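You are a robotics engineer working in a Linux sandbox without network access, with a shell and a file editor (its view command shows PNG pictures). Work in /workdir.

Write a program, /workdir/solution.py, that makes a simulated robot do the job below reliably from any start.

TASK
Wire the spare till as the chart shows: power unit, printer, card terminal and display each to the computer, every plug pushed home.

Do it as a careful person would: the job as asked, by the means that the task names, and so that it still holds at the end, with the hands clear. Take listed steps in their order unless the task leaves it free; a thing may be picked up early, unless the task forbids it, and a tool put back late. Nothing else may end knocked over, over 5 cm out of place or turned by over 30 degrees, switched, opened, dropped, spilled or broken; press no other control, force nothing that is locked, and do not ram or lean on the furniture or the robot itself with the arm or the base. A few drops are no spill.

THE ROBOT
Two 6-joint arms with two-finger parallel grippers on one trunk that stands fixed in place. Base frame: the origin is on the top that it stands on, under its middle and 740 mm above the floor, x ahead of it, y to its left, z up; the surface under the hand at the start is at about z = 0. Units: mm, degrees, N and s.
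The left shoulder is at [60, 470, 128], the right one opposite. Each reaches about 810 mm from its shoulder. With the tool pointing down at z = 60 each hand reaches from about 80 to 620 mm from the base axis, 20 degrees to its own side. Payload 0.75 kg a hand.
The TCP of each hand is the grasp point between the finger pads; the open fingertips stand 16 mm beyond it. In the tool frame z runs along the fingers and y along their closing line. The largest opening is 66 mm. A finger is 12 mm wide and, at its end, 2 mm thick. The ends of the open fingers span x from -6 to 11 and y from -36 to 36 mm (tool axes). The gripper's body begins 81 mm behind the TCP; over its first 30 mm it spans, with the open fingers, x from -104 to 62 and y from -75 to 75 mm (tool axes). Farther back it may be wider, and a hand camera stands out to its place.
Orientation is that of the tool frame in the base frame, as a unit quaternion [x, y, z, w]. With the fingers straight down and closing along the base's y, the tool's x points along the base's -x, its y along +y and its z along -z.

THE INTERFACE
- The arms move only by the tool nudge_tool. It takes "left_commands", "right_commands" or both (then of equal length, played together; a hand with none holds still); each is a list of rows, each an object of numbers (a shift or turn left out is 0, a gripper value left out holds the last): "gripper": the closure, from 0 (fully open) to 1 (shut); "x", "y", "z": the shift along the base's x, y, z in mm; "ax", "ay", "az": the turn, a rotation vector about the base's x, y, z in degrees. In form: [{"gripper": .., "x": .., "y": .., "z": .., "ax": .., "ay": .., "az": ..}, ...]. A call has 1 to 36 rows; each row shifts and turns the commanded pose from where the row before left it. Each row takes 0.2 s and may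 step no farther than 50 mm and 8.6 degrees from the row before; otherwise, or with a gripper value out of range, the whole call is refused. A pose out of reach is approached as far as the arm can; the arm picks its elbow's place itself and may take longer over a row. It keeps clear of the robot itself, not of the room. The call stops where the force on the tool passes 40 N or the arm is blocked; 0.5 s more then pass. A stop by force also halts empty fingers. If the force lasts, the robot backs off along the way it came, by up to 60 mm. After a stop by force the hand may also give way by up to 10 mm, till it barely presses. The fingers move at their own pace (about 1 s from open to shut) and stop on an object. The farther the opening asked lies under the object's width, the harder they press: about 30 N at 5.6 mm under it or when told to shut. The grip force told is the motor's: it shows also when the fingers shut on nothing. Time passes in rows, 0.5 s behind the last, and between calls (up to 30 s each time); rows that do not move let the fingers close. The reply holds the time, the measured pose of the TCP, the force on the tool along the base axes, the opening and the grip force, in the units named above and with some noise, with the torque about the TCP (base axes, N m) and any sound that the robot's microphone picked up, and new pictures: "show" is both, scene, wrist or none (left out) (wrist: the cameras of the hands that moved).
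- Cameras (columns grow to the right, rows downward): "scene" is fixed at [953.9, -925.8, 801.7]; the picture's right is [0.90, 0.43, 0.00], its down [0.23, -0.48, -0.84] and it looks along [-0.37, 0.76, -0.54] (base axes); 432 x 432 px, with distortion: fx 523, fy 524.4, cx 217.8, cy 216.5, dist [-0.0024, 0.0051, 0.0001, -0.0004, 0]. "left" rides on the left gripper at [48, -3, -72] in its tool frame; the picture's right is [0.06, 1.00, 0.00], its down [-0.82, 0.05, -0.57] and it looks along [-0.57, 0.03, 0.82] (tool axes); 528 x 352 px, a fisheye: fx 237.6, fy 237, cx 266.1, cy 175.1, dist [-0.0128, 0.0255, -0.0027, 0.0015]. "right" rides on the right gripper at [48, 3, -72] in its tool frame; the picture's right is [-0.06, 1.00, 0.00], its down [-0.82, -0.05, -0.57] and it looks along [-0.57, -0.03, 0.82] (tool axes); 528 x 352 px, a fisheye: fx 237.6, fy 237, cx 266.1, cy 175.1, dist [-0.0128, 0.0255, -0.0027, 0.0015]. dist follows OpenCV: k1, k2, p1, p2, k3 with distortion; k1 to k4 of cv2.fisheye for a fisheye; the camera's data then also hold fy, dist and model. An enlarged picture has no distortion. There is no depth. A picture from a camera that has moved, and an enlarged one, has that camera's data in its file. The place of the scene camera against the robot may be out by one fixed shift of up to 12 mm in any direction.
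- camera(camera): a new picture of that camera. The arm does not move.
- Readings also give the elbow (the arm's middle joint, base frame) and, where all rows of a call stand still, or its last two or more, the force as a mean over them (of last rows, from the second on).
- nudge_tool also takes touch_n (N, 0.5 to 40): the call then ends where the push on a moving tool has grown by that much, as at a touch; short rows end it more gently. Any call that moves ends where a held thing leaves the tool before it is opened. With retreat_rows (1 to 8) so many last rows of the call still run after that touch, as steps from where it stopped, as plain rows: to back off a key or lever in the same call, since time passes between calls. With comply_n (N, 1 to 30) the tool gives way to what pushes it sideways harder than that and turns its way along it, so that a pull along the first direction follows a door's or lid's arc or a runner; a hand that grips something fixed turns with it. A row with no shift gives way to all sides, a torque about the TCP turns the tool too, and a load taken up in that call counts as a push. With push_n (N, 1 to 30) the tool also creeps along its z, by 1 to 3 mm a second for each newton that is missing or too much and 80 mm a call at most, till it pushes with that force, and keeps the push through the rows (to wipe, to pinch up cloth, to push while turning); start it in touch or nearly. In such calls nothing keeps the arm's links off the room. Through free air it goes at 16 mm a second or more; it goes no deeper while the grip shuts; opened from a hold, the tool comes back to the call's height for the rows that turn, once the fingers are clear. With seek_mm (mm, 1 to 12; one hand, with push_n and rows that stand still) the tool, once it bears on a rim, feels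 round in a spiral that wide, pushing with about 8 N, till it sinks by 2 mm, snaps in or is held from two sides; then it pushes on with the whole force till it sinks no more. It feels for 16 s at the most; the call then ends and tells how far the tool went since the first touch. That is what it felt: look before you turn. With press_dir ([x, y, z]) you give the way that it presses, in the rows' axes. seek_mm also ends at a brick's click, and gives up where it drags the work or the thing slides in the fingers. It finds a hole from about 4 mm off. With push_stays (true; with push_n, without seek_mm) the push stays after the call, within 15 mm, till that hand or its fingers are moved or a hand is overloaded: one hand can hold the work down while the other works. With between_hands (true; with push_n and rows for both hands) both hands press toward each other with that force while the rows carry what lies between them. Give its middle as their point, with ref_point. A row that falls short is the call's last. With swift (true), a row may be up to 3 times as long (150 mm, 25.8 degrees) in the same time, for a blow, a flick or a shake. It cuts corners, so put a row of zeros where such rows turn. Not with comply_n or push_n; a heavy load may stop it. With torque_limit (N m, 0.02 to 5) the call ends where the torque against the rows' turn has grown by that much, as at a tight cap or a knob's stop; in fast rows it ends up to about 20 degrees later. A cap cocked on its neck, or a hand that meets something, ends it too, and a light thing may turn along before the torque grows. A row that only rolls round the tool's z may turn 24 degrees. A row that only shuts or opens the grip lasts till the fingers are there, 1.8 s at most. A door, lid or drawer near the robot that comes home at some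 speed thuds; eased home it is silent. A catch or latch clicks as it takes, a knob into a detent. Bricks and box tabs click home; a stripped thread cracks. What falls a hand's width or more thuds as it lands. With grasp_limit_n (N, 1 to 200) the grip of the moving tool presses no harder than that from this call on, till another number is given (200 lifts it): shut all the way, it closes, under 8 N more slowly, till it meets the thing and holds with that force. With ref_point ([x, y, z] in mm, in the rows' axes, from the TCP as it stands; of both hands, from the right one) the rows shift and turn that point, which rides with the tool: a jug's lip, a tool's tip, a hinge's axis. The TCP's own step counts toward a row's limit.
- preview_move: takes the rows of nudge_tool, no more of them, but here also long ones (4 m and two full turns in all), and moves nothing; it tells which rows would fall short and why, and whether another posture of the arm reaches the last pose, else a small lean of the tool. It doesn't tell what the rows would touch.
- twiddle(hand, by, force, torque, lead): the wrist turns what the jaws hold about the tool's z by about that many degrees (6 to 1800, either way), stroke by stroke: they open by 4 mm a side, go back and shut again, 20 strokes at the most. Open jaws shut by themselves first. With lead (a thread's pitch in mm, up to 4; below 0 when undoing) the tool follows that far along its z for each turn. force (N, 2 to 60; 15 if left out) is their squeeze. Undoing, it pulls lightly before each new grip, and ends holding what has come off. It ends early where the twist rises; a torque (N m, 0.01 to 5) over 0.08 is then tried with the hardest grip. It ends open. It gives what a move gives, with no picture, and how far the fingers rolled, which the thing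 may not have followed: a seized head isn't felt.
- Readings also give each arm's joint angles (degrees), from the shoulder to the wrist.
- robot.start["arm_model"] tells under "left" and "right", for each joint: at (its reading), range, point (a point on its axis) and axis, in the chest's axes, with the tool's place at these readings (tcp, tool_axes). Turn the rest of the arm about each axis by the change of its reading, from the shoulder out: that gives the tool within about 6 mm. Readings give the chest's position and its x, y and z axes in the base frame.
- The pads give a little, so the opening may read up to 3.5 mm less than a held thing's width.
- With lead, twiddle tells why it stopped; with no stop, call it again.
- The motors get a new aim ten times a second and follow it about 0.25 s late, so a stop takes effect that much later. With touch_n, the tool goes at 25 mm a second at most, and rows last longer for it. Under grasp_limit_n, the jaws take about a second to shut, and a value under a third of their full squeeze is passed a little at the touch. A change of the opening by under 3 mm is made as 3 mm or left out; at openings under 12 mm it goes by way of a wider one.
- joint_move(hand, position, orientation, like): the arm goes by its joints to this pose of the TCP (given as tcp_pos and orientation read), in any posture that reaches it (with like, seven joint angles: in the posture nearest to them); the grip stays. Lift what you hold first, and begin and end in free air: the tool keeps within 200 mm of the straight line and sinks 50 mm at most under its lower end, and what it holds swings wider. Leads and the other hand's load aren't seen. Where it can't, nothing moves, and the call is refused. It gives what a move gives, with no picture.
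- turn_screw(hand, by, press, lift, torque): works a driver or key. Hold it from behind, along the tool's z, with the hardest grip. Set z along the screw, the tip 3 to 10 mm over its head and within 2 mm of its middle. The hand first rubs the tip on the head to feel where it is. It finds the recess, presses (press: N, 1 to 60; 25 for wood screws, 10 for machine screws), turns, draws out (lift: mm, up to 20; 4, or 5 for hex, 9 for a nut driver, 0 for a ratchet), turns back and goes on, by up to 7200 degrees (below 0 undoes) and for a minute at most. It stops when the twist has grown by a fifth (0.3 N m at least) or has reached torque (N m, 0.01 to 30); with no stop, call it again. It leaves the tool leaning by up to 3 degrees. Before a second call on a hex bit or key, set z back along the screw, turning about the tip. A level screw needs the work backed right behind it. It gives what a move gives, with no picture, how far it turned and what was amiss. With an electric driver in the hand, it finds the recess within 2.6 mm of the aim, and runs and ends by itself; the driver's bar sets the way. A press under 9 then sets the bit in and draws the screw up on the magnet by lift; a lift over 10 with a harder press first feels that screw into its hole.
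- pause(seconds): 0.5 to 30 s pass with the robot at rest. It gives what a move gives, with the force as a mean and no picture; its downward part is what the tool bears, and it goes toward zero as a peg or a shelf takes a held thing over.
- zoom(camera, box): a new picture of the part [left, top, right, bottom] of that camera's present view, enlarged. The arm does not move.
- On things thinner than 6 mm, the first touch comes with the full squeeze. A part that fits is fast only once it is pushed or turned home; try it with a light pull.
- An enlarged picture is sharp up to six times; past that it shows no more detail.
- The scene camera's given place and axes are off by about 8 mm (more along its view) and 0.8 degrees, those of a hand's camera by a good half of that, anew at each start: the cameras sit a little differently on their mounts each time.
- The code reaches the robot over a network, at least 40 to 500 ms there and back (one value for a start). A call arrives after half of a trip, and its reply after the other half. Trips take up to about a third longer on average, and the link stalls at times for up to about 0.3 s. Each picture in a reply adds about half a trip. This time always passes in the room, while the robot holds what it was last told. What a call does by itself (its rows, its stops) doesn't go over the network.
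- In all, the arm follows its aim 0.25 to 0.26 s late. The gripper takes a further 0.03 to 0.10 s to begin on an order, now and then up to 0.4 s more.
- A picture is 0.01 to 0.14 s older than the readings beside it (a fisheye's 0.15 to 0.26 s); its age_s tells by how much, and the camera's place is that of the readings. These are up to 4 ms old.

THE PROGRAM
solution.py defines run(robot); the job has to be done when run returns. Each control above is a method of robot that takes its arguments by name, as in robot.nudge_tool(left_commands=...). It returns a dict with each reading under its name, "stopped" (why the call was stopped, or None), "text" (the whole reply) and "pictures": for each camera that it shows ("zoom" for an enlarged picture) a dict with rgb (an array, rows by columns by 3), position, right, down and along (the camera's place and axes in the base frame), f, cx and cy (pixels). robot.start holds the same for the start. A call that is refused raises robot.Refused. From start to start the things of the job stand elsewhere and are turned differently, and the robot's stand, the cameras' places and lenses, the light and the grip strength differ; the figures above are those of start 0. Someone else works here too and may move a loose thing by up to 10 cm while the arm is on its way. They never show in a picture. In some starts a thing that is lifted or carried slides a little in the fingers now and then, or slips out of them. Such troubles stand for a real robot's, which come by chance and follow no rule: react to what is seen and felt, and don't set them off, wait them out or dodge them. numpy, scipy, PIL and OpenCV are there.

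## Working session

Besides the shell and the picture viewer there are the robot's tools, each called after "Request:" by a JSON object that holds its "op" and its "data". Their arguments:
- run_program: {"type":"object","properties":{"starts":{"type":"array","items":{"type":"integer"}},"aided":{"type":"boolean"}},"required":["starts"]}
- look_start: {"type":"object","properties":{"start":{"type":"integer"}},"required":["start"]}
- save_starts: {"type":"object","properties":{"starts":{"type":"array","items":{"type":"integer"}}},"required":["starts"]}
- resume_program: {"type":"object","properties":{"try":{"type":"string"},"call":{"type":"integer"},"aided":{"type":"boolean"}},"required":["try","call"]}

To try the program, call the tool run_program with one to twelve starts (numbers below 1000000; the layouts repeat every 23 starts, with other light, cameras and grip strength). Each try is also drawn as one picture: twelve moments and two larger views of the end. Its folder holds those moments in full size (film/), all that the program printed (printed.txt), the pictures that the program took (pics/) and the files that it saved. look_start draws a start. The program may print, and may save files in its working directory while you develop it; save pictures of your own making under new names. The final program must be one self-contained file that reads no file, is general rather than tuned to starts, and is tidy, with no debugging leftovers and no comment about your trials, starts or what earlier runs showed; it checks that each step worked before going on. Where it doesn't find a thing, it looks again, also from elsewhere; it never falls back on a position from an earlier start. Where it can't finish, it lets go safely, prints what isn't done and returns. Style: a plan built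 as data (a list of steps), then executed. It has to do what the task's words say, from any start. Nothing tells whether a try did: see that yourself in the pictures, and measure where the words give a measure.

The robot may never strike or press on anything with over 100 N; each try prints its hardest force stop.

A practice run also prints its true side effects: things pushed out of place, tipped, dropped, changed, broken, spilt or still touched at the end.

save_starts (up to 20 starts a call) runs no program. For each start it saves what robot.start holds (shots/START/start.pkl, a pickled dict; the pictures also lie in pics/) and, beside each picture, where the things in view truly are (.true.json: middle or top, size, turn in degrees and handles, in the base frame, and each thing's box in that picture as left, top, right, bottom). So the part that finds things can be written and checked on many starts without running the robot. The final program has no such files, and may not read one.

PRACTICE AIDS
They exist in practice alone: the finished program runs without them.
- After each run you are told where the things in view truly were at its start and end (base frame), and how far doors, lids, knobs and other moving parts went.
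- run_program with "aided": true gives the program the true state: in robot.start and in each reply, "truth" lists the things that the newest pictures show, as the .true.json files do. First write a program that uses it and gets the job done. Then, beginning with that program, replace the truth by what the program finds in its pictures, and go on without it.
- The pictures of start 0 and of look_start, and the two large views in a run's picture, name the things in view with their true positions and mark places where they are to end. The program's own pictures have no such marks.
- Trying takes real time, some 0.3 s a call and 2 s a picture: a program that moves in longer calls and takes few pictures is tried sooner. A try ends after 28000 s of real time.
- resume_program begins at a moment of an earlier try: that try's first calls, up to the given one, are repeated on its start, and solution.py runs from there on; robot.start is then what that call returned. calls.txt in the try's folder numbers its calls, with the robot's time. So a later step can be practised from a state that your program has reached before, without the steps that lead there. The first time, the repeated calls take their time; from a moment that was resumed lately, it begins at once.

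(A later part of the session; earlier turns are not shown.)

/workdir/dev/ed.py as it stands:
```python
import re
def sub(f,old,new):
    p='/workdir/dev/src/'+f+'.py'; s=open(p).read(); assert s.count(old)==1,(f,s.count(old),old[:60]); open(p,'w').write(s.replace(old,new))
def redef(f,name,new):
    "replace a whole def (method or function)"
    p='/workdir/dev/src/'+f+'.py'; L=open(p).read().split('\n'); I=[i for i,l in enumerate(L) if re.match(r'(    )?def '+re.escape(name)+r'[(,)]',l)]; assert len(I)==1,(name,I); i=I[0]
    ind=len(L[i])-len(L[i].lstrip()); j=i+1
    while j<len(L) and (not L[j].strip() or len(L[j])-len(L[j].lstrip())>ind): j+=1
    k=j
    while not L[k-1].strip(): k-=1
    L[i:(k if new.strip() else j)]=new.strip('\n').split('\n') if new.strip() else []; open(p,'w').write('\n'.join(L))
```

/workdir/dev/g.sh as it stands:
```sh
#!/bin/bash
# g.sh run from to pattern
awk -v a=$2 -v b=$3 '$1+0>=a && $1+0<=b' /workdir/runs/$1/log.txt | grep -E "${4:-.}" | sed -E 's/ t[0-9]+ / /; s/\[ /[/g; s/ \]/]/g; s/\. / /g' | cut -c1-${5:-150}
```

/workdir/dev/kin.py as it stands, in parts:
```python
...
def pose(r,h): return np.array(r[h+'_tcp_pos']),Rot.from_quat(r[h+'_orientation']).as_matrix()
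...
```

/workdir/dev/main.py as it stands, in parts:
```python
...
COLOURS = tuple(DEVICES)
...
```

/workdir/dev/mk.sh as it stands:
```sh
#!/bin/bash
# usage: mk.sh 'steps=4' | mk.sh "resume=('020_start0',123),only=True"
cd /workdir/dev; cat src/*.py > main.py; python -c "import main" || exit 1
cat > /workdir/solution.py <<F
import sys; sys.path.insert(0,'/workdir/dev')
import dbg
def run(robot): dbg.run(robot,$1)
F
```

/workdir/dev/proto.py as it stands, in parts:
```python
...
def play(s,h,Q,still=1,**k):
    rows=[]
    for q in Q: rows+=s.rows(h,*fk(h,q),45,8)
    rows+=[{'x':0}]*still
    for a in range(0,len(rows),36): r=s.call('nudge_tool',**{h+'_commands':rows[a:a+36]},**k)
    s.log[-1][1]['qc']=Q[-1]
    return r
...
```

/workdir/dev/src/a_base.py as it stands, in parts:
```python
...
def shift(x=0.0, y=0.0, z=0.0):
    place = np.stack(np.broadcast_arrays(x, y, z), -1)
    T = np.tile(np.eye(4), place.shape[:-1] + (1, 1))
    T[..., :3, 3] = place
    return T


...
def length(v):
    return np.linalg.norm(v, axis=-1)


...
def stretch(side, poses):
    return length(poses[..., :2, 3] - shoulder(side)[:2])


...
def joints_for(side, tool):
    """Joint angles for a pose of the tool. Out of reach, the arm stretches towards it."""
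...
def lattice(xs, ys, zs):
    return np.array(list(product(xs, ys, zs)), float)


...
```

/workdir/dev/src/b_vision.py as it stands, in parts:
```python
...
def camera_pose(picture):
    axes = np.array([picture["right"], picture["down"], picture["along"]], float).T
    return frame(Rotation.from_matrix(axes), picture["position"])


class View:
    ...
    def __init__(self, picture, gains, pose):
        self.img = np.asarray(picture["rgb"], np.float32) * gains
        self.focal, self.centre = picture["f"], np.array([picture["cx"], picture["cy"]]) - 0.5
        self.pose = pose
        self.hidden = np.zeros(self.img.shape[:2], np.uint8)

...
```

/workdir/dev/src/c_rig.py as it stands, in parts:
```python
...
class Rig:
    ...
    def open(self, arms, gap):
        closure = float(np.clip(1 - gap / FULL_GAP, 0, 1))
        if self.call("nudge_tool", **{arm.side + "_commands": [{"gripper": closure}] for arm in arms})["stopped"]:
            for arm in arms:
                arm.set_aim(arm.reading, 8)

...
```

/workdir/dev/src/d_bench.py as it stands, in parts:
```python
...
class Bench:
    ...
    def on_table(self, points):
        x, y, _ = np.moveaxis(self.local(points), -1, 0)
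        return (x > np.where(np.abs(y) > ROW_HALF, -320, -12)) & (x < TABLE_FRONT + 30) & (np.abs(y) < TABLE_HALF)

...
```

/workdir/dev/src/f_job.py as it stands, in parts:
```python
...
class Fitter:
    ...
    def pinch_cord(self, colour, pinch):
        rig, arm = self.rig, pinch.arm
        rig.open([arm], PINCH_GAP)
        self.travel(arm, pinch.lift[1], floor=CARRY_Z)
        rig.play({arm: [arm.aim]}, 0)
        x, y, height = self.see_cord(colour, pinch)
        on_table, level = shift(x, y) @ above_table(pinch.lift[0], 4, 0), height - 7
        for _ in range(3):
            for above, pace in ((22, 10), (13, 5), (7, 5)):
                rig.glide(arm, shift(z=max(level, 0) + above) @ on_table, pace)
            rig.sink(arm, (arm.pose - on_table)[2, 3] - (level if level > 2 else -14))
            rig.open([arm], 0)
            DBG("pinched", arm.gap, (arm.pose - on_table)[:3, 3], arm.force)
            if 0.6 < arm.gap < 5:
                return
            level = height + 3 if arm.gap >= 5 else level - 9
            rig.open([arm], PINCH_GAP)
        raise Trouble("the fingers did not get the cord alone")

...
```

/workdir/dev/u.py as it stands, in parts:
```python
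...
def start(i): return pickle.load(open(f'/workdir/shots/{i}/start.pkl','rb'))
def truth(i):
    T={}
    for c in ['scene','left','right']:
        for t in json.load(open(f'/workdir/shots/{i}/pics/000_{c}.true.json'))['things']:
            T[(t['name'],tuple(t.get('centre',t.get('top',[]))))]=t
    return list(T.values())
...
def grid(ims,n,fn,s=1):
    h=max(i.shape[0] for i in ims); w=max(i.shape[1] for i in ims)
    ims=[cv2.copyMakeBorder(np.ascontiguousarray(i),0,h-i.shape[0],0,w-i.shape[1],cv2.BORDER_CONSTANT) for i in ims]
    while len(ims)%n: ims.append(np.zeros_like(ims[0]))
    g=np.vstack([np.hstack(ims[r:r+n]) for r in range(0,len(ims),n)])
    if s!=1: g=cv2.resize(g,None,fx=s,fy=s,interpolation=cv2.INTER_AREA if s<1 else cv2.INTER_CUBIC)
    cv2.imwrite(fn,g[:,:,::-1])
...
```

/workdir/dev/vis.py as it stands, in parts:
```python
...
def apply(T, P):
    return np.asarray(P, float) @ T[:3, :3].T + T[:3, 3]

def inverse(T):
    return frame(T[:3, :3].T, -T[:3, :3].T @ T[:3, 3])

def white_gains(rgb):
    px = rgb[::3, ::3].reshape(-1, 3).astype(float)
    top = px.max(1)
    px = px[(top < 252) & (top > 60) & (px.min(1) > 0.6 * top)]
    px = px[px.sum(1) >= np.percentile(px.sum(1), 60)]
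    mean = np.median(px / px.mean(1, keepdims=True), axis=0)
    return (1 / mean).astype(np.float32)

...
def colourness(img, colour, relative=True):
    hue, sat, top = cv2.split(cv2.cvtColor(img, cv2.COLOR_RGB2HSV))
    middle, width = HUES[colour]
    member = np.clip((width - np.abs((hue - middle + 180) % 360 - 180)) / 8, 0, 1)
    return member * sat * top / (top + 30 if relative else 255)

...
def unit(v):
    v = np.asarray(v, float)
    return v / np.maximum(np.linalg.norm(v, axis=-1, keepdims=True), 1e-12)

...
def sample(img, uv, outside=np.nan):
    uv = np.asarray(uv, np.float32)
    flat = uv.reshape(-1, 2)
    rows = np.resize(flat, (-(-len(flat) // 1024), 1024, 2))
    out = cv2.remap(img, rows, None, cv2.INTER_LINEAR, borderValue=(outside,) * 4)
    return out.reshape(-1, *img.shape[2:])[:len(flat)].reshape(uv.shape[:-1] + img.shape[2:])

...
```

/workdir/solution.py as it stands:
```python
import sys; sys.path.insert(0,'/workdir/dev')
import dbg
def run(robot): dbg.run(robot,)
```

```bash
cd /workdir/dev; python - <<'E'
import glob,re,numpy as np,main as M
for d in sorted(glob.glob('/workdir/runs/034*')):
    o=''
    for l in open(d+'/log.txt'):
        w=re.sub(r'[\[\]]',' ',l).split()
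        if len(w)>3 and w[2]=='HAUL': st=np.hypot(float(w[7])-60,float(w[8])-470*(1 if w[3]=='left' else -1)); o+=' | %.0f:'%st
        if len(w)>3 and w[2]=='pinched': o+=' %s%s'%('X' if float(w[3])<.6 else '',w[6])
    print(d[-2:],o)
E
```

```text
23  | 607: 1.1 | 640: 1.6 | 500: 0. | 638: 1.5 | 496: 0.3 | 643: X2.8 X2.2 X4.3 | 639: -1.6 | 425: 0.4 | 621: -1.8 | 427: 1.5 | 216: 0.1 | 435: 0.7
26  | 413: -0.6 | 698: 0.7 | 518: -0.8 | 663: X4.3 0.7 | 587: 1.1 | 650: X3.3 2.9 | 521: 0.9 | 632: 1.2 | 391: 1.2 | 551: 0.8
27  | 564: -0.5 | 638: X6.3 X10.3 2.2 | 418: -0.5 | 618: 2.1 | 553: 0.8 | 674: 0.2 | 410: 1. | 582: 0.9 | 657: 0.2 | 521: 1.1 | 599: 0.4
30  | 532: -1.4 | 648: 1.9 | 422: -1. | 643: 2. | 627: 2.9 | 638: 2.4 | 521: 1.8 | 644: X4.3 X6.1 X8.6 | 644: 1.6 | 219: 2.9 | 386: 2.7
31  | 477: 0.3 | 631: -0.2 | 525: 0.5 | 635: 0.3 | 636: 0.9 | 635: X2.9 X2.8 0.5 | 598: 1. | 644: -0.1 | 523: 1.7 | 601: 1.9
32  | 155: 2.5 | 440: 1. | 177: 1. | 441: 1. | 159: 3.5 | 307: 0.6 | 159: X13.3 X14.6 X21.1 | 159: X24. X14.7 X14.4 | 159: X16.7 X14.5 X16.4 | 159: X14.3 X14.3 X15.6 | 214: 0.4 | 308: 0.1
33  | 604: -0.8 | 475: 1.9 | 681: 3.1 | 456: -1.3 | 713: X9.1 0.3 | 534: 1.1 | 694: 2.4 | 534: -0.1 | 640: X4.8 X7.7 0.9 | 609: 3.3 | 517: 2.6
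36  | 529: -2.6 | 653: 6.8 | 477: -2.1 | 661: 2.7 | 635: 4.3 | 530: 1. | 689: X3.3 X10.6 X0.9 | 689: -3.5 | 488: 1. | 646: 0.8 | 616: | 621: | 545: 0.8 | 621: | 617: | 456: -0.9
39  | 513: 0.2 | 599: 0.6 | 405: 0.4 | 610: 1.5 | 490: X5.3 -0.7 | 594: 1.1 | 466: 0.2 | 598: X5.4 2.6 | 416: -0. | 268: -1.7 | 534: 1.5 | 427: -2.1 | 538: -0.6
41  | 560: -0.6 | 627: 3.8 | 400: -0. | 719: 1.3 | 475: 0.8 | 715: -0.1 | 524: 0.8 | 643: X4.5 X4.5 X3.3 | 643: 0. | 500: 0.8 | 546: 0.5
42  | 556: X3.3 -0. | 624: -0.8 | 399: 0. | 695: X6.9 X8.6 -0.7 | 697: -0.5 | 727: 3.2 | 579: -1.2 | 624: X14.3 X4.7 2.8 | 354: -1. | 626: 2.2 | 639: 1.2 | 629: | 571: X1. X7.5 X6.2 | 332: -0.6
44  | 582: X5.6 X4.1 -0.3 | 642: -0.3 | 462: -0.6 | 644: -0. | 638: 0.2 | 552: 5.9 | 653: 3.1 | 537: -0.3 | 622: 0.7 | 487: 0.2 | 489: 0.3 | 615: 0.7 | 633: 0.7 | 630: 1.9 | 528: 0.6 | 590: 0.6 | 599: X8.4 0.6 | 494: 0.5 | 676: 0.8 | 569: 1.
```

Request:
{"op": "save_starts", "data": {"starts": [44,39,42,36,67,90,113,62,85,108,65,88,111,50,51,52,53,54,55,56]}}

```text
shots/44: start.pkl, pics/000_scene.true.json, pics/000_right.true.json, pics/000_left.true.json
shots/39: start.pkl, pics/000_scene.true.json, pics/000_right.true.json, pics/000_left.true.json
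shots/42: start.pkl, pics/000_scene.true.json, pics/000_right.true.json, pics/000_left.true.json
shots/36: start.pkl, pics/000_scene.true.json, pics/000_right.true.json, pics/000_left.true.json
shots/67: start.pkl, pics/000_scene.true.json, pics/000_right.true.json, pics/000_left.true.json
shots/90: start.pkl, pics/000_scene.true.json, pics/000_right.true.json, pics/000_left.true.json
shots/113: start.pkl, pics/000_scene.true.json, pics/000_right.true.json, pics/000_left.true.json
shots/62: start.pkl, pics/000_scene.true.json, pics/000_right.true.json, pics/000_left.true.json
shots/85: start.pkl, pics/000_scene.true.json, pics/000_right.true.json, pics/000_left.true.json
shots/108: start.pkl, pics/000_scene.true.json, pics/000_right.true.json, pics/000_left.true.json
shots/65: start.pkl, pics/000_scene.true.json, pics/000_right.true.json, pics/000_left.true.json
shots/88: start.pkl, pics/000_scene.true.json, pics/000_right.true.json, pics/000_left.true.json
shots/111: start.pkl, pics/000_scene.true.json, pics/000_right.true.json, pics/000_left.true.json
shots/50: start.pkl, pics/000_scene.true.json, pics/000_right.true.json, pics/000_left.true.json
shots/51: start.pkl, pics/000_scene.true.json, pics/000_right.true.json, pics/000_left.true.json
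shots/52: start.pkl, pics/000_scene.true.json, pics/000_right.true.json, pics/000_left.true.json
shots/53: start.pkl, pics/000_scene.true.json, pics/000_right.true.json, pics/000_left.true.json
shots/54: start.pkl, pics/000_scene.true.json, pics/000_right.true.json, pics/000_left.true.json
shots/55: start.pkl, pics/000_scene.true.json, pics/000_right.true.json, pics/000_left.true.json
shots/56: start.pkl, pics/000_scene.true.json, pics/000_right.true.json, pics/000_left.true.json
```

```bash
cd /workdir/dev; cat u.py; python - <<'E'
from ed import *
redef('c_rig','sink','''
    def sink(self, arm, bottom, floor):
        """Lets a tool that is on its way down go on to a height, or until it rests lightly on the floor.

        Sticky joints hold a stretched arm back even in the air, so only a greater lag tells of a touch.
        """
        give = np.interp(stretch(arm.side, arm.pose), (300, 600), (4, 12))
        down = joints_for(arm.side, shift(z=-1) @ arm.pose) - joints_for(arm.side, arm.pose)
        aimed = height = arm.pose[2, 3]
        while height > bottom + 1.5:
            step = min(give / 2, height - bottom)
            self.play({arm: [arm.aim + step * down]})
            aimed, height = aimed - step, arm.pose[2, 3]
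            if height - aimed > give + max(height - floor, 0):
                self.play({arm: [arm.aim - (height - aimed - give / 2) * down]}, 0)
                return
''')
sub('f_job',"rig.sink(arm, (arm.pose - on_table)[2, 3] - (level if level > 2 else -14))","rig.sink(arm, on_table[2, 3] + (level if level > 2 else -14), on_table[2, 3])")
E
```

```text
import pickle,json,cv2,numpy as np
from scipy.spatial.transform import Rotation as Rot
np.set_printoptions(precision=2,suppress=True,linewidth=170)
def start(i): return pickle.load(open(f'/workdir/shots/{i}/start.pkl','rb'))
def truth(i):
    T={}
    for c in ['scene','left','right']:
        for t in json.load(open(f'/workdir/shots/{i}/pics/000_{c}.true.json'))['things']:
            T[(t['name'],tuple(t.get('centre',t.get('top',[]))))]=t
    return list(T.values())
def ray(p,u,v):
    d=np.array([(u-p['cx'])/p['f'],(v-p['cy'])/p.get('fy',p['f']),1.0])
    return np.array([p['right'],p['down'],p['along']]).T@d
def hit(p,u,v,ax,val):
    d=ray(p,u,v); return p['position']+d*(val-p['position'][ax])/d[ax]
def grid(ims,n,fn,s=1):
    h=max(i.shape[0] for i in ims); w=max(i.shape[1] for i in ims)
    ims=[cv2.copyMakeBorder(np.ascontiguousarray(i),0,h-i.shape[0],0,w-i.shape[1],cv2.BORDER_CONSTANT) for i in ims]
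    while len(ims)%n: ims.append(np.zeros_like(ims[0]))
    g=np.vstack([np.hstack(ims[r:r+n]) for r in range(0,len(ims),n)])
    if s!=1: g=cv2.resize(g,None,fx=s,fy=s,interpolation=cv2.INTER_AREA if s<1 else cv2.INTER_CUBIC)
    cv2.imwrite(fn,g[:,:,::-1])
def mosaic(tiles):
    f=tiles[0]['f']; B=np.array([[-t['cx']/t['f'],-t['cy']/t['f'],(t['rgb'].shape[1]-t['cx'])/t['f'],(t['rgb'].shape[0]-t['cy'])/t['f']] for t in tiles])*f
    lo=np.floor(B[:,:2].min(0)); w,h=np.ceil(B[:,2:].max(0)-lo).astype(int); M=np.zeros((h,w,3),np.uint8)
    for t,b in zip(tiles,B):
        x0,y0=np.floor(b[:2]-lo).astype(int); x1,y1=np.ceil(b[2:]-lo).astype(int); k=t['f']/f
        A=np.array([[k,0,(x0+lo[0]+.5)*k+t['cx']-.5],[0,k,(y0+lo[1]+.5)*k+t['cy']-.5]])
        M[y0:y1,x0:x1]=cv2.warpAffine(t['rgb'],A,(x1-x0,y1-y0),flags=cv2.INTER_LINEAR|cv2.WARP_INVERSE_MAP,borderMode=cv2.BORDER_REPLICATE)
    return {**tiles[0],'rgb':M,'cx':-lo[0],'cy':-lo[1]}
def yawof(T): return np.degrees(np.arctan2(T[1,0],T[0,0]))
```

```bash
cd /workdir/dev; ./mk.sh ''; cat > wb.py <<'E'
from d import *
from u import start
import os
S=sorted(map(int,os.listdir('/workdir/shots')))
for i in S:
    p=start(i)['pictures']; o='%4d L%-2d'%(i,i%23)
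    for c in ('scene','left','right'):
        g=white_gains(p[c]['rgb']); img=p[c]['rgb'].astype(np.float32)*g
        fr=[(colourness(img,k)>.24).mean()*100 for k in COLOURS]
        o+=' | %s %s'%(np.round(g,2),' '.join('%2.0f'%f for f in fr))
    print(o)
ims=[]
for i in (44,39,21,67):
    p=start(i)['pictures']
    for c in ('scene','left','right'): ims.append(cv2.resize(p[c]['rgb'],None,fx=.8 if c=='scene' else 1,fy=.8 if c=='scene' else 1))
grid(ims,3,'../v/a.png',.8)
E
python wb.py
```

```text
   0 L0  | [0.9  0.98 1.15]  1  3  3  1 | [0.85 1.   1.22]  1  1  0  0 | [0.89 0.99 1.16]  0  0  1  0
   1 L1  | [0.96 0.99 1.05]  1  4  2  1 | [0.95 1.   1.05]  1  0  1  0 | [0.97 0.99 1.04]  0  0  0  0
   2 L2  | [0.91 1.   1.12]  1  1  1  0 | [0.93 0.98 1.11]  1  0  1  0 | [0.94 0.99 1.1 ]  0  0  1  0
   3 L3  | [0.93 0.98 1.11]  1  2  1  0 | [0.94 0.97 1.1 ]  0  1  1  0 | [0.96 0.99 1.05]  0  1  1  0
   4 L4  | [0.97 0.99 1.05]  1  3  2  1 | [0.95 1.   1.06]  0  0  1  0 | [0.93 1.01 1.06]  0  0  0  0
   5 L5  | [0.97 0.98 1.05]  1  1  1  0 | [0.91 0.99 1.13]  1  0  1  0 | [0.89 0.99 1.15]  0  0  1  0
   6 L6  | [0.96 0.99 1.06]  1  5  1  1 | [0.94 0.99 1.08]  1  1  1  0 | [0.97 1.   1.02]  0  0  1  0
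   7 L7  | [0.97 0.99 1.04]  1  4  1  0 | [0.93 1.   1.09]  1  0  0  0 | [0.94 1.   1.08]  0  0  1  0
   8 L8  | [0.94 1.   1.08]  1  1  1  0 | [0.93 0.99 1.09]  1  0  1  0 | [0.97 0.99 1.04]  0  0  0  0
   9 L9  | [0.97 0.99 1.05]  1  1  1  0 | [0.95 0.99 1.06]  0  8  0  0 | [0.94 0.98 1.1 ]  0  6  0  0
  10 L10 | [0.91 1.   1.12]  1  1  0  0 | [0.92 0.98 1.12]  1  0  0  0 | [0.93 0.99 1.09]  0  0  1  0
  11 L11 | [0.9  0.99 1.14]  1  2  1  0 | [0.91 0.99 1.13]  0  1  1  0 | [0.94 0.99 1.09]  0  0  0  0
  12 L12 | [0.9  1.   1.13]  1  3  0  0 | [0.9  1.   1.13]  1  1  1  0 | [0.95 0.99 1.06]  0  0  1  0
  13 L13 | [0.96 0.98 1.06]  1  2  1  0 | [0.94 0.99 1.09]  0  1  1  0 | [0.96 0.98 1.06]  0  0  0  0
  14 L14 | [0.92 0.99 1.12]  0  4  1  1 | [0.92 0.99 1.11]  0  1  1  0 | [0.93 0.98 1.09]  0  0  1  1
  15 L15 | [0.92 0.99 1.11]  1  3  1  1 | [0.98 0.97 1.05]  1  1  1  0 | [0.84 1.01 1.21]  0 15  0  0
  16 L16 | [0.92 0.99 1.11]  1  2  1  0 | [0.9  1.   1.13]  1  1  1  0 | [0.94 0.98 1.1 ]  0  0  0  0
  17 L17 | [0.89 0.99 1.15]  0  2  1  0 | [0.91 0.98 1.14]  0  1  1  0 | [0.93 0.98 1.12]  0  0  0  0
  18 L18 | [0.98 0.98 1.05]  1  3  1  1 | [0.93 0.98 1.11]  1  0  1  0 | [0.98 0.99 1.04]  0  0  1  0
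  19 L19 | [0.91 1.   1.11]  1  4  1  1 | [0.91 1.   1.11]  0  0  1  0 | [0.94 1.   1.08]  0  0  0  0
  20 L20 | [0.93 0.99 1.1 ]  2  1  3  1 | [0.98 0.98 1.03]  1  1  1  0 | [0.91 0.99 1.12]  0  1  1  0
  21 L21 | [0.91 0.99 1.11]  0  2  0  0 | [0.88 1.   1.17]  0  1  1  0 | [0.94 0.99 1.08]  0  0  1  0
  22 L22 | [0.98 0.97 1.05]  1  6  1  1 | [0.93 0.98 1.1 ]  0  0  1  0 | [0.92 0.99 1.1 ]  0  0  0  0
  36 L13 | [0.95 0.99 1.07]  1  4  2  1 | [0.94 0.99 1.09]  0  1  1  0 | [0.95 0.99 1.08]  0  1  0  0
  39 L16 | [0.93 0.98 1.11]  2  2  3  1 | [0.92 0.97 1.13]  1  1  1  0 | [0.93 0.98 1.12]  0  0  1  0
  42 L19 | [0.9  0.99 1.14]  1  1  1  0 | [0.9  0.99 1.14]  0  1  1  0 | [0.9  1.   1.14]  0  1  1  0
  44 L21 | [0.88 1.   1.15]  1  2  2  1 | [0.86 1.   1.2 ]  1  6  1  0 | [0.98 0.98 1.04]  0  0  1  0
  50 L4  | [0.9  0.99 1.16]  1  3  2  1 | [0.93 0.98 1.12]  1  1  1  0 | [0.9  0.98 1.15]  0  0  0  0
  51 L5  | [0.93 1.   1.09]  1  1  1  0 | [0.94 1.   1.07]  1  1  1  0 | [0.98 0.99 1.02]  0  1  1  1
  52 L6  | [0.9  1.   1.13]  0  5  1  1 | [0.88 0.99 1.18]  0  1  1  0 | [0.91 0.98 1.14]  0  0  1  1
  53 L7  | [0.88 1.   1.16]  1  3  1  1 | [0.93 0.98 1.11]  1  0  0  0 | [0.94 0.98 1.1 ]  0  0  0  0
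  54 L8  | [0.8  1.01 1.3 ]  1  4  1  0 | [0.89 0.98 1.17]  0  3  1  0 | [0.89 0.98 1.16]  0  0  0  0
  55 L9  | [0.94 0.99 1.08]  1  1  1  0 | [0.96 0.98 1.06]  0  9  0  0 | [0.93 0.99 1.1 ]  0  9  0  0
  56 L10 | [0.95 0.98 1.08]  1  2  2  1 | [0.86 1.   1.21]  0  1  0  0 | [0.9  0.99 1.14]  0  1  0  0
  62 L16 | [0.91 0.99 1.12]  0  1  1  0 | [0.95 0.99 1.07]  0  1  1  0 | [0.92 0.99 1.11]  0  0  0  0
  65 L19 | [0.91 0.98 1.14]  1  1  1  0 | [0.93 0.97 1.11]  0  0  1  0 | [0.95 0.98 1.08]  0  0  1  0
  67 L21 | [0.94 0.97 1.1 ]  1  2  1  0 | [0.88 0.98 1.19]  1  1  1  0 | [0.95 0.98 1.07]  0  0  1  0
  85 L16 | [0.95 0.97 1.1 ]  1  1  2  1 | [0.92 0.98 1.13]  0  1  1  0 | [0.95 0.98 1.08]  0  1  1  0
  88 L19 | [0.94 0.98 1.09]  1  2  2  1 | [0.95 0.97 1.08]  0  1  1  0 | [0.96 0.99 1.06]  0  0  0  0
  90 L21 | [0.92 0.98 1.11]  0  5  0  0 | [0.93 0.98 1.1 ]  1  0  1  0 | [0.98 0.99 1.03]  0  0  1  0
 108 L16 | [0.88 1.01 1.15]  1  2  0  0 | [0.87 1.01 1.15]  0  1  1  0 | [0.94 1.   1.07]  0  0  1  0
 111 L19 | [0.95 0.99 1.07]  0  5  1  0 | [0.93 0.99 1.09]  0  1  1  0 | [0.92 0.99 1.11]  0  0  1  0
 113 L21 | [0.91 0.98 1.14]  0  2  1  0 | [0.92 0.98 1.13]  1  0  1  0 | [0.88 0.99 1.16]  0  0  1  0
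```

View /workdir/v/a.png

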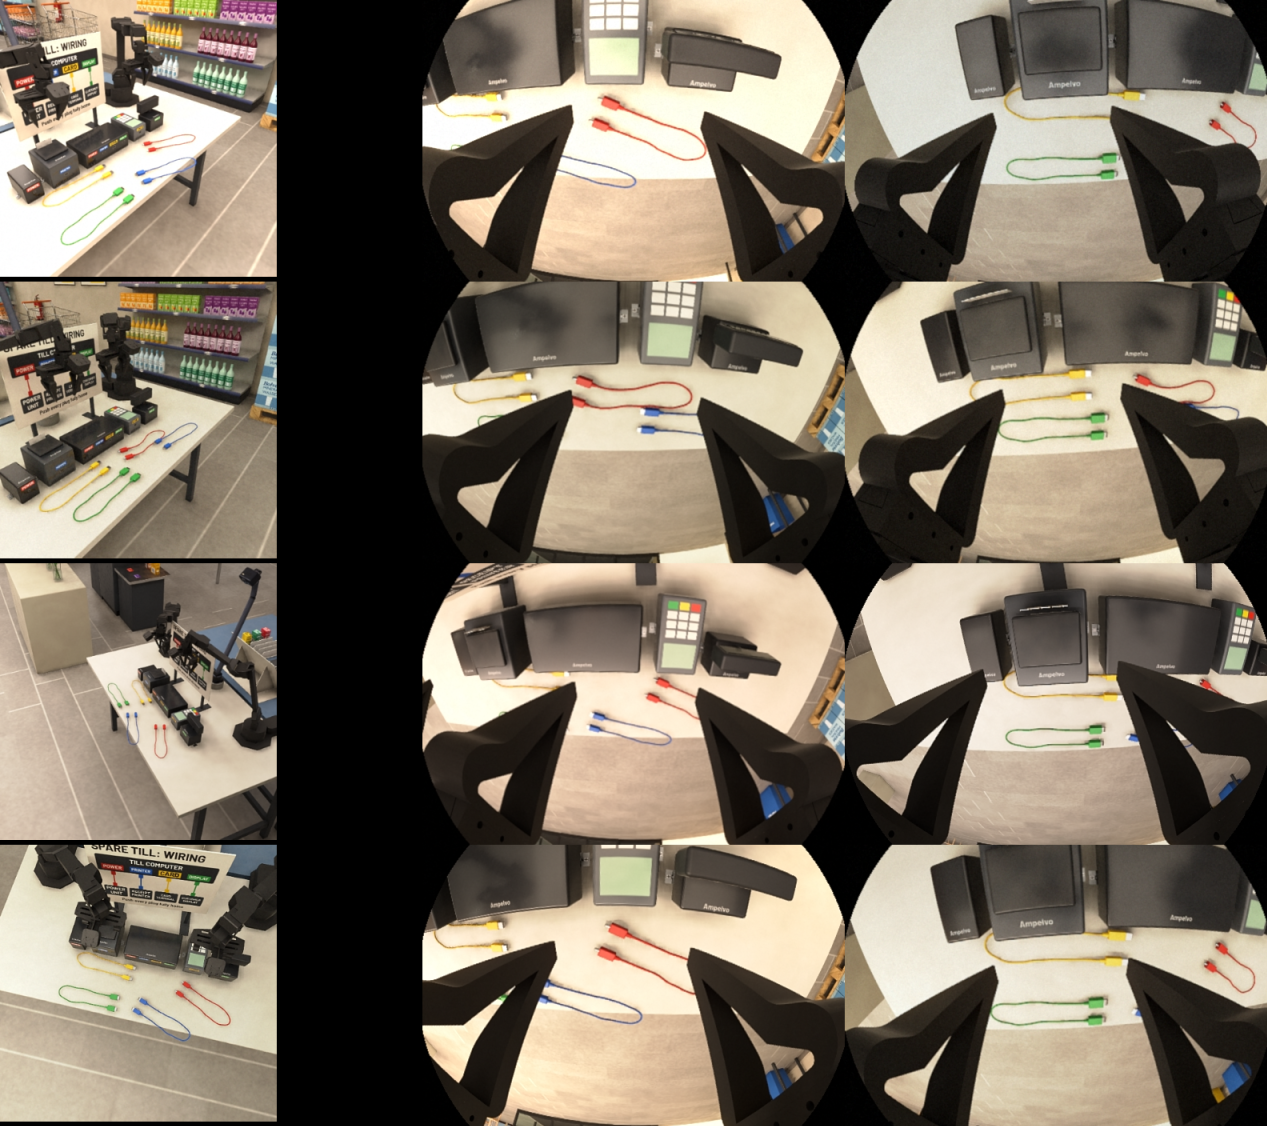

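```bash
cd /workdir/dev; python - <<'E'
from ed import *
sub('b_vision','''self.img = np.asarray(picture["rgb"], np.float32) * gains''','''self.img = np.minimum(np.asarray(picture["rgb"], np.float32) * gains, 255 * np.min(gains))  # glare stays white''')
E
./mk.sh ''; cat > wb.py <<'E'
from d import *
from u import start,truth
import os
S=sorted(map(int,os.listdir('/workdir/shots')))
def proj(p,P,fish):
    L=apply(inverse(camera_pose(p)),P)
    if not fish: return L[:,:2]/L[:,2:]*p['f']+[p['cx'],p['cy']]
    return unit(L[:,:2])*np.arctan2(length(L[:,:2]),L[:,2])[:,None]*p['f']+[p['cx'],p['cy']]
for i in S:
    p=start(i)['pictures']; o='%4d'%i; T=truth(i)
    comp=[t for t in T if 'computer' in t['name']][0]; c0=np.array(comp.get('centre',comp.get('top')))
    sg=-1 if i%23==9 else 1
    P=lattice(c0[0]+sg*np.arange(90,290,6),c0[1]+np.arange(-450,450,6),[0])
    for c in ('scene','left','right'):
        g=white_gains(p[c]['rgb']); img=np.minimum(p[c]['rgb'].astype(np.float32)*g,255*g.min())
        px=sample(img,proj(p[c],P,c!='scene')); px=px[np.isfinite(px).all(1)]; px=px[px.min(1)>110][None]
        raw=np.median(px[0],0)
        o+=' | %s %s'%(raw.round().astype(int),' '.join('%2.0f'%(100*np.percentile(colourness(px,k),90)) for k in COLOURS))
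    print(o)
E
python wb.py
```

```text
Traceback (most recent call last):
  File "/workdir/dev/wb.py", line 11, in <module>
    comp=[t for t in T if 'computer' in t['name']][0]; c0=np.array(comp.get('centre',comp.get('top')))
         ~~~~~~~~~~~~~~~~~~~~~~~~~~~~~~~~~~~~~~~~~^^^
IndexError: list index out of range
```

```bash
cd /workdir/dev; python - <<'E'
from u import *
print([(t['name'],t.get('centre',t.get('top'))) for t in truth(0)])
E
```

```text
[('red lead', [473.0, 280.0, 3.0]), ('red plug', [504.0, 152.0, 6.0]), ('red plug', [456.0, 149.0, 6.0]), ('blue lead', [555.0, 243.0, 3.0]), ('blue plug', [614.0, 124.0, 6.0]), ('blue plug', [567.0, 111.0, 6.0]), ('yellow lead', [526.0, -241.0, 3.0]), ('yellow plug', [531.0, -108.0, 6.0]), ('yellow plug', [484.0, -114.0, 6.0]), ('green lead', [575.0, -120.0, 3.0]), ('green plug', [563.0, 11.0, 6.0]), ('green plug', [517.0, 0.0, 6.0]), ('wiring chart', [169.0, -50.0, 210.0])]
```

```bash
cd /workdir/dev; sed -i "s/comp=\[t for t in T if 'computer' in t\['name'\]\]\[0\]; c0=.*/c0=np.array([355.,-50,0]) if i%23!=9 else np.array([245.,-50,0])/" wb.py; python wb.py
```

```text
   0 | [199 199 197]  0  6  4  1 | [216 217 217]  0  4  0  0 | [215 219 220]  0  3  0  0
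   1 | [242 245 246]  0  2  0  0 | [240 240 242]  0  1  2  0 | [245 247 248]  0  3  0  0
   2 | [220 222 225]  0  3  1  0 | [198 199 201]  1  4  0  0 | [232 239 239]  0  4  0  0
   3 | [217 219 220]  0  3  3  0 | [223 224 232]  1  5  0  0 | [207 205 197]  0  0  7  0
   4 | [199 199 199]  0  2  3  0 | [238 239 242]  0  5  0  0 | [238 238 238]  0  8  0  0
   5 | [215 215 215]  0  3  5  0 | [220 222 226]  2  4  0  0 | [226 228 228]  0  2  0  0
   6 | [210 211 212]  1  3  1  0 | [211 213 216]  3  4  0  0 | [219 218 216]  2  1  3  0
   7 | [232 232 232]  0  2  3  0 | [236 238 238]  0  4  0  0 | [237 239 239]  0  2  0  0
   8 | [218 219 220]  0  3  4  0 | [203 204 207]  0  6  0  0 | [202 202 201]  0  3  4  0
numpy/_core/fromnumeric.py:3860: RuntimeWarning: Mean of empty slice.
  return _methods._mean(a, axis=axis, dtype=dtype,
numpy/_core/_methods.py:136: RuntimeWarning: invalid value encountered in divide
  ret = um.true_divide(
/workdir/dev/wb.py:18: RuntimeWarning: invalid value encountered in cast
  o+=' | %s %s'%(raw.round().astype(int),' '.join('%2.0f'%(100*np.percentile(colourness(px,k),90)) for k in COLOURS))
Traceback (most recent call last):
  File "/workdir/dev/wb.py", line 18, in <module>
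    o+=' | %s %s'%(raw.round().astype(int),' '.join('%2.0f'%(100*np.percentile(colourness(px,k),90)) for k in COLOURS))
                                           ~~~~~~~~^^^^^^^^^^^^^^^^^^^^^^^^^^^^^^^^^^^^^^^^^^^^^^^^^^^^^^^^^^^^^^^^^^^
  File "/workdir/dev/wb.py", line 18, in <genexpr>
    o+=' | %s %s'%(raw.round().astype(int),' '.join('%2.0f'%(100*np.percentile(colourness(px,k),90)) for k in COLOURS))
                                                                               ~~~~~~~~~~^^^^^^
  File "/workdir/dev/main.py", line 250, in colourness
    hue, saturation, top = cv2.split(cv2.cvtColor(img, cv2.COLOR_RGB2HSV))
                                     ~~~~~~~~~~~~^^^^^^^^^^^^^^^^^^^^^^^^
cv2.error: OpenCV(4.12.0) /io/opencv/modules/imgproc/src/color.cpp:199: error: (-215:Assertion failed) !_src.empty() in function 'cvtColor'
```

```bash
cd /workdir/dev; sed -i "s/^for i in S:/for i in [i for i in S if i%23!=9]:/" wb.py; python wb.py | awk '{m=0; for(i=2;i<=NF;i++) if($i ~ /^[0-9]+$/ && $i<100 && $i>m) m=$i; if(m>=8) print}'
```

```text
   4 | [199 199 199]  0  2  3  0 | [238 239 242]  0  5  0  0 | [238 238 238]  0  8  0  0
  39 | [214 217 219]  0  5  2  0 | [220 221 225]  8  4  0  0 | [218 220 220]  3  4  2  1
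  42 | [209 214 214]  0  3  1  1 | [185 189 190]  0  8  1  0 | [209 209 205]  2  3  3  0
  50 | [217 221 226]  0  4  0  0 | [211 215 224]  0  8  0  0 | [230 230 230]  0  3  0  0
  54 | [205 205 205]  0  0  0  0 | [226 226 226]  0  4  0  0 | [227 228 228]  0  8  0  0
  85 | [203 205 209]  0  8  1  0 | [233 234 234]  4  0  0  0 | [211 211 210]  0  5  5  0
 108 | [218 223 223]  2  0  0  1 | [222 223 223]  0  1  0  0 | [204 204 202]  8  3  2  0
```

```bash
cd /workdir/dev; ./g.sh 034_start36 100 220 'HAUL|survey' 170; ./g.sh 034_start36 600 780 'HAUL|cord|survey|LOOK|PICK' 170; echo; ./g.sh 034_start42 660 1090 'HAUL|cord|survey|LOOK|PICK|hold|PUT|PRINT' 170
```

```text
121 survey green ([569 -210 271.] [509 -211 275.]) (1165 1288 2168 1194)
121 HAUL left green 0.66 0.16 [529.9 16.6] [-3 90 -12.] to [532 347 270.] True
149 survey yellow ([464 -159 104.] [511 -149 103.]) (1177 1286 2176 1042)
149 HAUL right yellow 2.07 0.21 [528 -375.8] [-22.9 90 0.] to [485 -212 255.] False
179 survey yellow ([519 -219 261.] [467 -202 263.]) (1142 1289 2240 1043)
179 HAUL left yellow 0.89 0.17 [535.3 11.3] [-8.8 90 -12.] to [606 327 255.] True
209 survey blue ([548 66 243.] [591 43 242.]) (1176 1290 2206 1045)
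209 HAUL left blue 0.26 0.26 [657.6 254.7] [0 90 -12.] to TUG False
623 survey yellow ([638 330 256.] [587 335 257.]) (796 2130 2205 1053)
623 HAUL left yellow 0.23 0.23 [649.9 646.1] [0 -90 0.] to TUG False
628 cord [8.5 -65.5 27.] 0.30
628 PRINT Setback in trying to lay the yellow lead before its sockets: the cord is not where it was seen
639 survey yellow ([587 335 257.] [638 330 256.]) (798 2123 2208 1049)
639 HAUL left yellow 0.52 0.52 [656.2 645.1] [0 90 0.] to TUG False
644 cord [6.8 -19.1 9.] 0.25
644 PRINT Setback in trying to lay the yellow lead before its sockets: the cord is not where it was seen
655 survey yellow ([638 330 256.] [587 335 257.]) (798 2116 2202 1051)
655 HAUL left yellow 6.74 6.74 [599.4 392.3] [0 -90 0.] to TUG False
660 cord [-2.8 -7.8 3.] 0.77
684 survey yellow ([638 331 259.] [542 422 241.]) (798 2116 2283 1003)
684 HAUL left yellow 0.26 0.26 [655.5 645.5] [0 90 0.] to TUG False
689 cord [5.4 -60.4 24.] 0.36
689 PRINT Setback in trying to lay the yellow lead before its sockets: the cord is not where it was seen
700 survey yellow ([638 331 259.] [680 613 91.]) (796 2126 2288 1004)
700 HAUL left yellow 0.46 0.46 [651.3 646.1] [0 -90 0.] to TUG False
705 cord [8.5 -63.5 27.] 0.29
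705 PRINT Setback in trying to lay the yellow lead before its sockets: the cord is not where it was seen
716 survey yellow ([638 331 259.] [542 422 241.]) (798 2122 2294 1003)
716 PICK left yellow [542 422 241.] [-2 0 0 0 0.]
745 survey yellow ([491 145 268.] [659 294 317.]) (805 2844 2378 1017)
745 PICK left yellow [659 294 317.] [-2 180 12 0 0.]
773 survey yellow ([490 20 268.] [458 70 283.]) (797 3015 2295 1037)
773 PICK left yellow [458 70 283.] [-9 0 2 -5 9.]

687 survey yellow ([522 -31 139.]) (764 802 1056 1042)
687 PICK left yellow [522 -31 139.] [-2 180 -37 0 -9.]
698 hold [-3.4 -0.3 1.3 37.1 -1.7 0.4] gap 15.00 ([514 -29 28 130 91.] [439 -124 36 -179 91.])
698 PUT left [499.6 105.8 22.3 -166.5 36.1 -110.3]
716 survey yellow ([492 94 154.]) (762 813 1027 1044)
716 PICK left yellow [492 94 154.] [-9 0 4 5 0.]
732 hold [-8.4 -0 -1.7 -5.1 0.1 0.2] gap 15.00 ([492 95 45 162 82.] [439 -124 36 -179 91.])
733 hold [-8.4 -0 -1.7 -5.2 0.1 0.2] gap 15.00 ([492 95 45 162 82.] [439 -124 36 -179 91.])
733 PUT left [505.1 95 18.7 179.9 5.2 60.]
752 survey yellow ([495 85 163.]) (763 809 1015 1049)
752 PICK left yellow [495 85 163.] [-9 0 4 0 9.]
768 hold [-10.1 -0 -2.8 -4.3 -0 0.7] gap 15.00 ([494 87 40 179 82.] [439 -123 36 -178 91.])
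769 hold [-10.1 -0 -2.8 -4.2 -0 0.7] gap 15.00 ([494 87 40 179 82.] [439 -123 36 -178 91.])
769 PUT left [506 96.4 18.6 180 4.2 59.5]
788 survey yellow ([494 88 163.]) (767 806 1017 1048)
788 PICK left yellow [494 88 163.] [-9 0 6 5 -9.]
800 hold [-9.7 -0.1 -2.4 -3.5 0.1 -0.6] gap 15.00 ([494 93 38 161 81.] [439 -123 36 -178 91.])
801 hold [-9.6 -0 -2.5 -3.6 0 -0.6] gap 15.00 ([494 93 38 161 81.] [439 -123 36 -178 91.])
801 PUT left [509.2 92 21.2 168 3.7 0.1]
820 survey yellow ([500 85 161.]) (767 804 1033 1041)
820 PICK left yellow [500 85 161.] [-9 0 6 0 -9.]
836 hold [-9.7 -0 0.5 -3.7 -0 -0.4] gap 15.00 ([497 90 33 159 82.] [439 -123 36 -178 91.])
837 hold [-9.7 -0 0.5 -3.7 -0 -0.4] gap 15.00 ([497 90 33 159 82.] [439 -123 36 -178 91.])
837 PUT left [509.4 92.6 21.2 168 3.7 -0.2]
843 PRINT Setback in trying to connect the card terminal: a plug does not come to lie so that it can be plugged in
856 survey yellow ([499 85 160.]) (769 803 1025 1044)
856 PICK left yellow [499 85 160.] [-9 0 6 0 -9.]
872 hold [-7.4 -0.1 0.5 -4.5 0 -0.5] gap 15.00 ([498 87 38 158 80.] [439 -123 36 -178 91.])
873 hold [-7.4 -0 0.6 -4.5 0 -0.5] gap 15.00 ([498 87 38 158 80.] [439 -123 36 -178 91.])
873 PUT left [506.7 93.6 21.3 168 4.6 11.8]
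892 survey yellow ([499 85 160.]) (769 803 1025 1047)
892 PICK left yellow [499 85 160.] [-9 0 6 0 -9.]
905 hold [-9.8 -0.1 -1 -4 0.1 -0.5] gap 15.00 ([495 88 34 157 81.] [439 -123 36 -178 90.])
906 hold [-9.8 -0.1 -1.1 -4.2 -0 -0.5] gap 15.00 ([495 88 34 157 81.] [439 -123 36 -178 90.])
906 PUT left [504.7 96.8 18.6 -180 4.2 72.7]
924 survey yellow ([491 89 168.]) (767 804 1013 1043)
924 PICK left yellow [491 89 168.] [-9 0 6 0 27.]
936 hold [-11.2 -0.1 -5.2 -4.4 -1.2 0.5] gap 15.00 ([488 85 41 -158 80.] [439 -123 36 -178 90.])
937 hold [-11.2 -0.1 -5.2 -4.4 -1.5 0.5] gap 15.00 ([488 85 41 -158 80.] [439 -123 36 -178 90.])
937 PUT left [501.8 98.6 19 -178.6 4.4 95.7]
955 survey yellow () (765 802 1002 1043)
955 LOOK [682 -672 2.]
959 survey yellow () (765 802 1002 1043)
959 LOOK [472 102 2.]
965 survey yellow ([488 93 186.]) (765 802 1428 2043)
965 PICK left yellow [488 93 186.] [-9 0 6 -5 9.]
978 PRINT Setback in trying to connect the card terminal: the jaws shut to 18.1 mm, which is not the plug's width
985 HAUL right yellow 4.01 4.01 [574.3 -90.6] [0 -90 12.] to TUG False
991 cord [-8 6 0.] 0.77
1019 survey yellow ([462 104 201.]) (771 805 978 1044)
1019 PICK left yellow [462 104 201.] [-9 0 6 -10 0.]
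1032 PRINT Setback in trying to connect the card terminal: the jaws shut to 18.6 mm, which is not the plug's width
1038 HAUL right yellow 4.16 4.16 [548.3 -73.8] [0 90 0.] to TUG False
1043 cord [1 15.4 15.] 0.34
1043 PRINT Setback in trying to connect the card terminal: the cord is not where it was seen
1048 HAUL right yellow 4.12 4.12 [495.7 -101.] [0 90 0.] to TUG False
1053 cord [2.9 15.2 9.] 0.74
1077 PRINT Setback in trying to connect the card terminal: the fingers did not get the cord alone
1082 PRINT Not done
```

```bash
cd /workdir/dev; cat > pk.py <<'E'
import glob,re,sys,numpy as np
R=[]
for d in sorted(glob.glob('/workdir/runs/'+sys.argv[1])):
    L=[re.sub(r'[\[\]()]',' ',l).split() for l in open(d+'/log.txt')]; fits=None
    for w in L:
        if len(w)<4: continue
        if w[2]=='PICK': g=list(map(float,w[-5:])); fits=[]; c=w[4]
        if w[2]=='plugfit' and fits is not None: fits.append(list(map(float,w[3:11])))
        if w[2]=='hold' and fits is not None:
            h=list(map(float,w[3:9])); s=1 if g[1]==0 else -1
            R.append([int(d.split('start')[1]),int(w[0]),fits[0][4],fits[1][4],s*h[3]-g[2],fits[1][2],h[2],fits[1][3],g[3],h[0]-g[0]]); fits=None
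R=np.array(R); np.set_printoptions(precision=1,suppress=True,linewidth=200)
print(len(R),'corr',np.corrcoef(R[:,2:5].T)[2]); print('sd',R[:,2:5].std(0),'mean',R[:,2:5].mean(0),'resid',np.std(R[:,4]+R[:,3]),np.mean(R[:,4]+R[:,3]))
print(R[(abs(R[:,3])>4)|(abs(R[:,4])>4)])
E
python pk.py '034*'
```

```text
123 corr [-0.8 -0.8  1. ]
sd [3.4 3.  3. ] mean [0.6 0.3 0. ] resid 1.7637045419840485 0.32845528455284545
[[ 31.  658.    5.9   4.4  -4.1   6.3   4.2   0.5  10.   -1.7]
 [ 36.  728.   12.    5.6  -0.7   9.8  -1.6  15.6   0.   -0.7]
 [ 39.  888.   -1.9  -2.    4.3   4.8   0.2  -0.1   0.    1. ]
 [ 42.  732.   11.2  10.9  -9.1   7.7  -1.7   0.3   5.    0.6]
 [ 42.  768.   10.7  10.7  -8.3   7.2  -2.8  -0.9   0.   -1.1]
 [ 42.  800.   11.5  10.8  -9.5   7.1  -2.4   1.    5.   -0.7]
 [ 42.  836.   11.7  10.6  -9.7   6.7   0.5   0.7   0.   -0.7]
 [ 42.  872.   11.6  10.6 -10.5   6.4   0.5   0.6   0.    1.6]
 [ 42.  905.   11.6  10.7 -10.    6.4  -1.    0.6   0.   -0.8]
 [ 42.  936.   11.6  10.7 -10.4   6.4  -5.2   0.7   0.   -2.2]
 [ 44.  526.   -1.7  -1.1  15.7   5.1   7.7  -0.4 -10.    0.5]]
```

```bash
cd /workdir/runs; grep -h "PRINT Setback" 02[5-9]*/log.txt 03*/log.txt | sed -E 's/.*: //; s/[0-9.]+ mm/N mm/' | cut -c1-70 | sort | uniq -c | sort -rn | head -20; grep "jaws shut" */log.txt | sed -E 's/\/log.txt//; s/ t[0-9]+ PRINT Setback in trying to//; s/, which.*//' | head -30; cd ../dev;  ./g.sh 034_start42 960 1035 'plugfit|PICK' 170;  ./g.sh 034_start42 1140 1350 'survey|PICK|hold|PUT|PRINT' 170
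```

```text
     23 a plug does not come to lie so that it can be plugged in
     18 the lead is out of sight or out of reach
     16 the fingers did not get the cord alone
     15 something keeps the fingers off the cord
     13 the lead is not wholly in sight
     13 the cord is not where it was seen
     12 neither hand reaches the socket
      6 the jaws shut to N mm, which is not the plug's width
      3 the force on the tool passed its limit at 40 N (the readings are from 
      2 the plug is not where it was seen
      2 the plug is not in the fingers
      2 the held thing left the tool; the commanded pose is now the measured o
      2 the force on the tool passed its limit at 48 N (the readings are from 
      1 the plug did not snap home
      1 the lead cannot be taken by its bend
      1 the force on the tool passed its limit at 50 N (the readings are from 
      1 the force on the tool passed its limit at 49 N (the readings are from 
      1 the force on the tool passed its limit at 44 N (the readings are from 
      1 the arm was blocked (forearm on something outside); the commanded pose
      1 no plug can be gripped where it lies
020_start0:259 t365 PRINT red lead, power unit: the jaws shut to 4.0 mm
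022_start16:706 t957 PRINT green lead, computer: the jaws shut to 22.0 mm
025_start3:1338 finish connecting the display: the jaws shut to 22.1 mm
025_start3:1368 finish connecting the display: the jaws shut to 21.4 mm
034_start30:517 connect the power unit: the jaws shut to 0.0 mm
034_start42:978 connect the card terminal: the jaws shut to 18.1 mm
034_start42:1032 connect the card terminal: the jaws shut to 18.6 mm
034_start42:1312 connect the display: the jaws shut to 21.6 mm
965 PICK left yellow [488 93 186.] [-9 0 6 -5 9.]
970 plugfit ([485.8 96.3 7.2 16.4 5 -169.] 0.85 0.85)
972 plugfit ([485.7 96.2 7.1 17.6 4.9 -169.1] 0.86 0.86)
1019 PICK left yellow [462 104 201.] [-9 0 6 -10 0.]
1025 plugfit ([462.8 104.2 6.6 20.7 3.5 -158.3] 0.84 0.84)
1027 plugfit ([463 104.4 6.4 23.2 1.3 -158.1] 0.89 0.89)
1140 hold [-10.2 -0 0.4 -12.9 -0.4 -1.5] gap 20.20 ([492 60 37 -110 87.] [559 28 6 -112 89.])
1145 hold [-10.1 0 0.2 -13 -0.2 -1.] gap 20.20 ([473 150 33 -180 93.] [559 28 6 -113 89.])
1148 hold [-10 0 -0 -13.3 -0.2 -1.] gap 20.20 ([465 150 33 -180 93.] [556 28 6 -118 89.])
1175 survey green ([554 28 236.]) (771 788 985 910)
1175 PICK right green [554 28 236.] [-2 180 -37 0 0.]
1190 hold [-1.9 -0.1 1.2 36 -0.6 1.7] gap 20.20 ([441 150 36 -180 91.] [547 28 25 -125 91.])
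1190 PUT right [517.9 -23.2 20 -179.4 36 -129.6]
1208 survey green ([520 -21 229.]) (768 799 978 912)
1208 PICK right green [520 -21 229.] [-2 180 -25 0 0.]
1223 hold [-1 -0 1 23.6 -0.7 2.1] gap 20.20 ([441 150 36 -180 91.] [517 -19 32 -134 90.])
1223 PUT right [519 -37.8 20.1 -179.7 23.7 -141.4]
1241 survey green ([521 -37 220.]) (769 805 976 931)
1241 PICK right green [521 -37 220.] [-2 180 -25 0 0.]
1253 hold [-3.1 -0 1 24.1 -0.3 0.1] gap 20.00 ([441 150 36 -180 91.] [533 -24 43 -141 91.])
1253 PUT right [540.6 -36.5 20.1 179.7 24.1 -143.6]
1271 survey green ([540 -38 219.]) (766 798 984 928)
1271 PICK right green [540 -38 219.] [-2 180 -25 0 0.]
1284 hold [-2.3 0.5 1.5 24.1 0.3 0.5] gap 21.10 ([441 150 36 -180 91.] [540 -43 41 -141 91.])
1284 PUT right [540.2 -37.3 20.2 -179.4 24.1 -143.1]
1302 survey green ([538 -36 218.]) (774 801 973 941)
1302 PICK right green [538 -36 218.] [-2 180 -25 0 0.]
1312 PRINT Setback in trying to connect the display: the jaws shut to 21.6 mm, which is not the plug's width
1327 survey green ([538 -36 219.]) (775 802 987 932)
1327 PICK right green [538 -36 219.] [-2 180 -25 0 0.]
1342 hold [-2.7 0.3 1 24.2 -0.3 0.3] gap 20.60 ([441 150 36 -180 91.] [534 -33 35 -142 91.])
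1342 PUT right [520.3 -21.1 20.1 179.8 24.2 -143.4]
```

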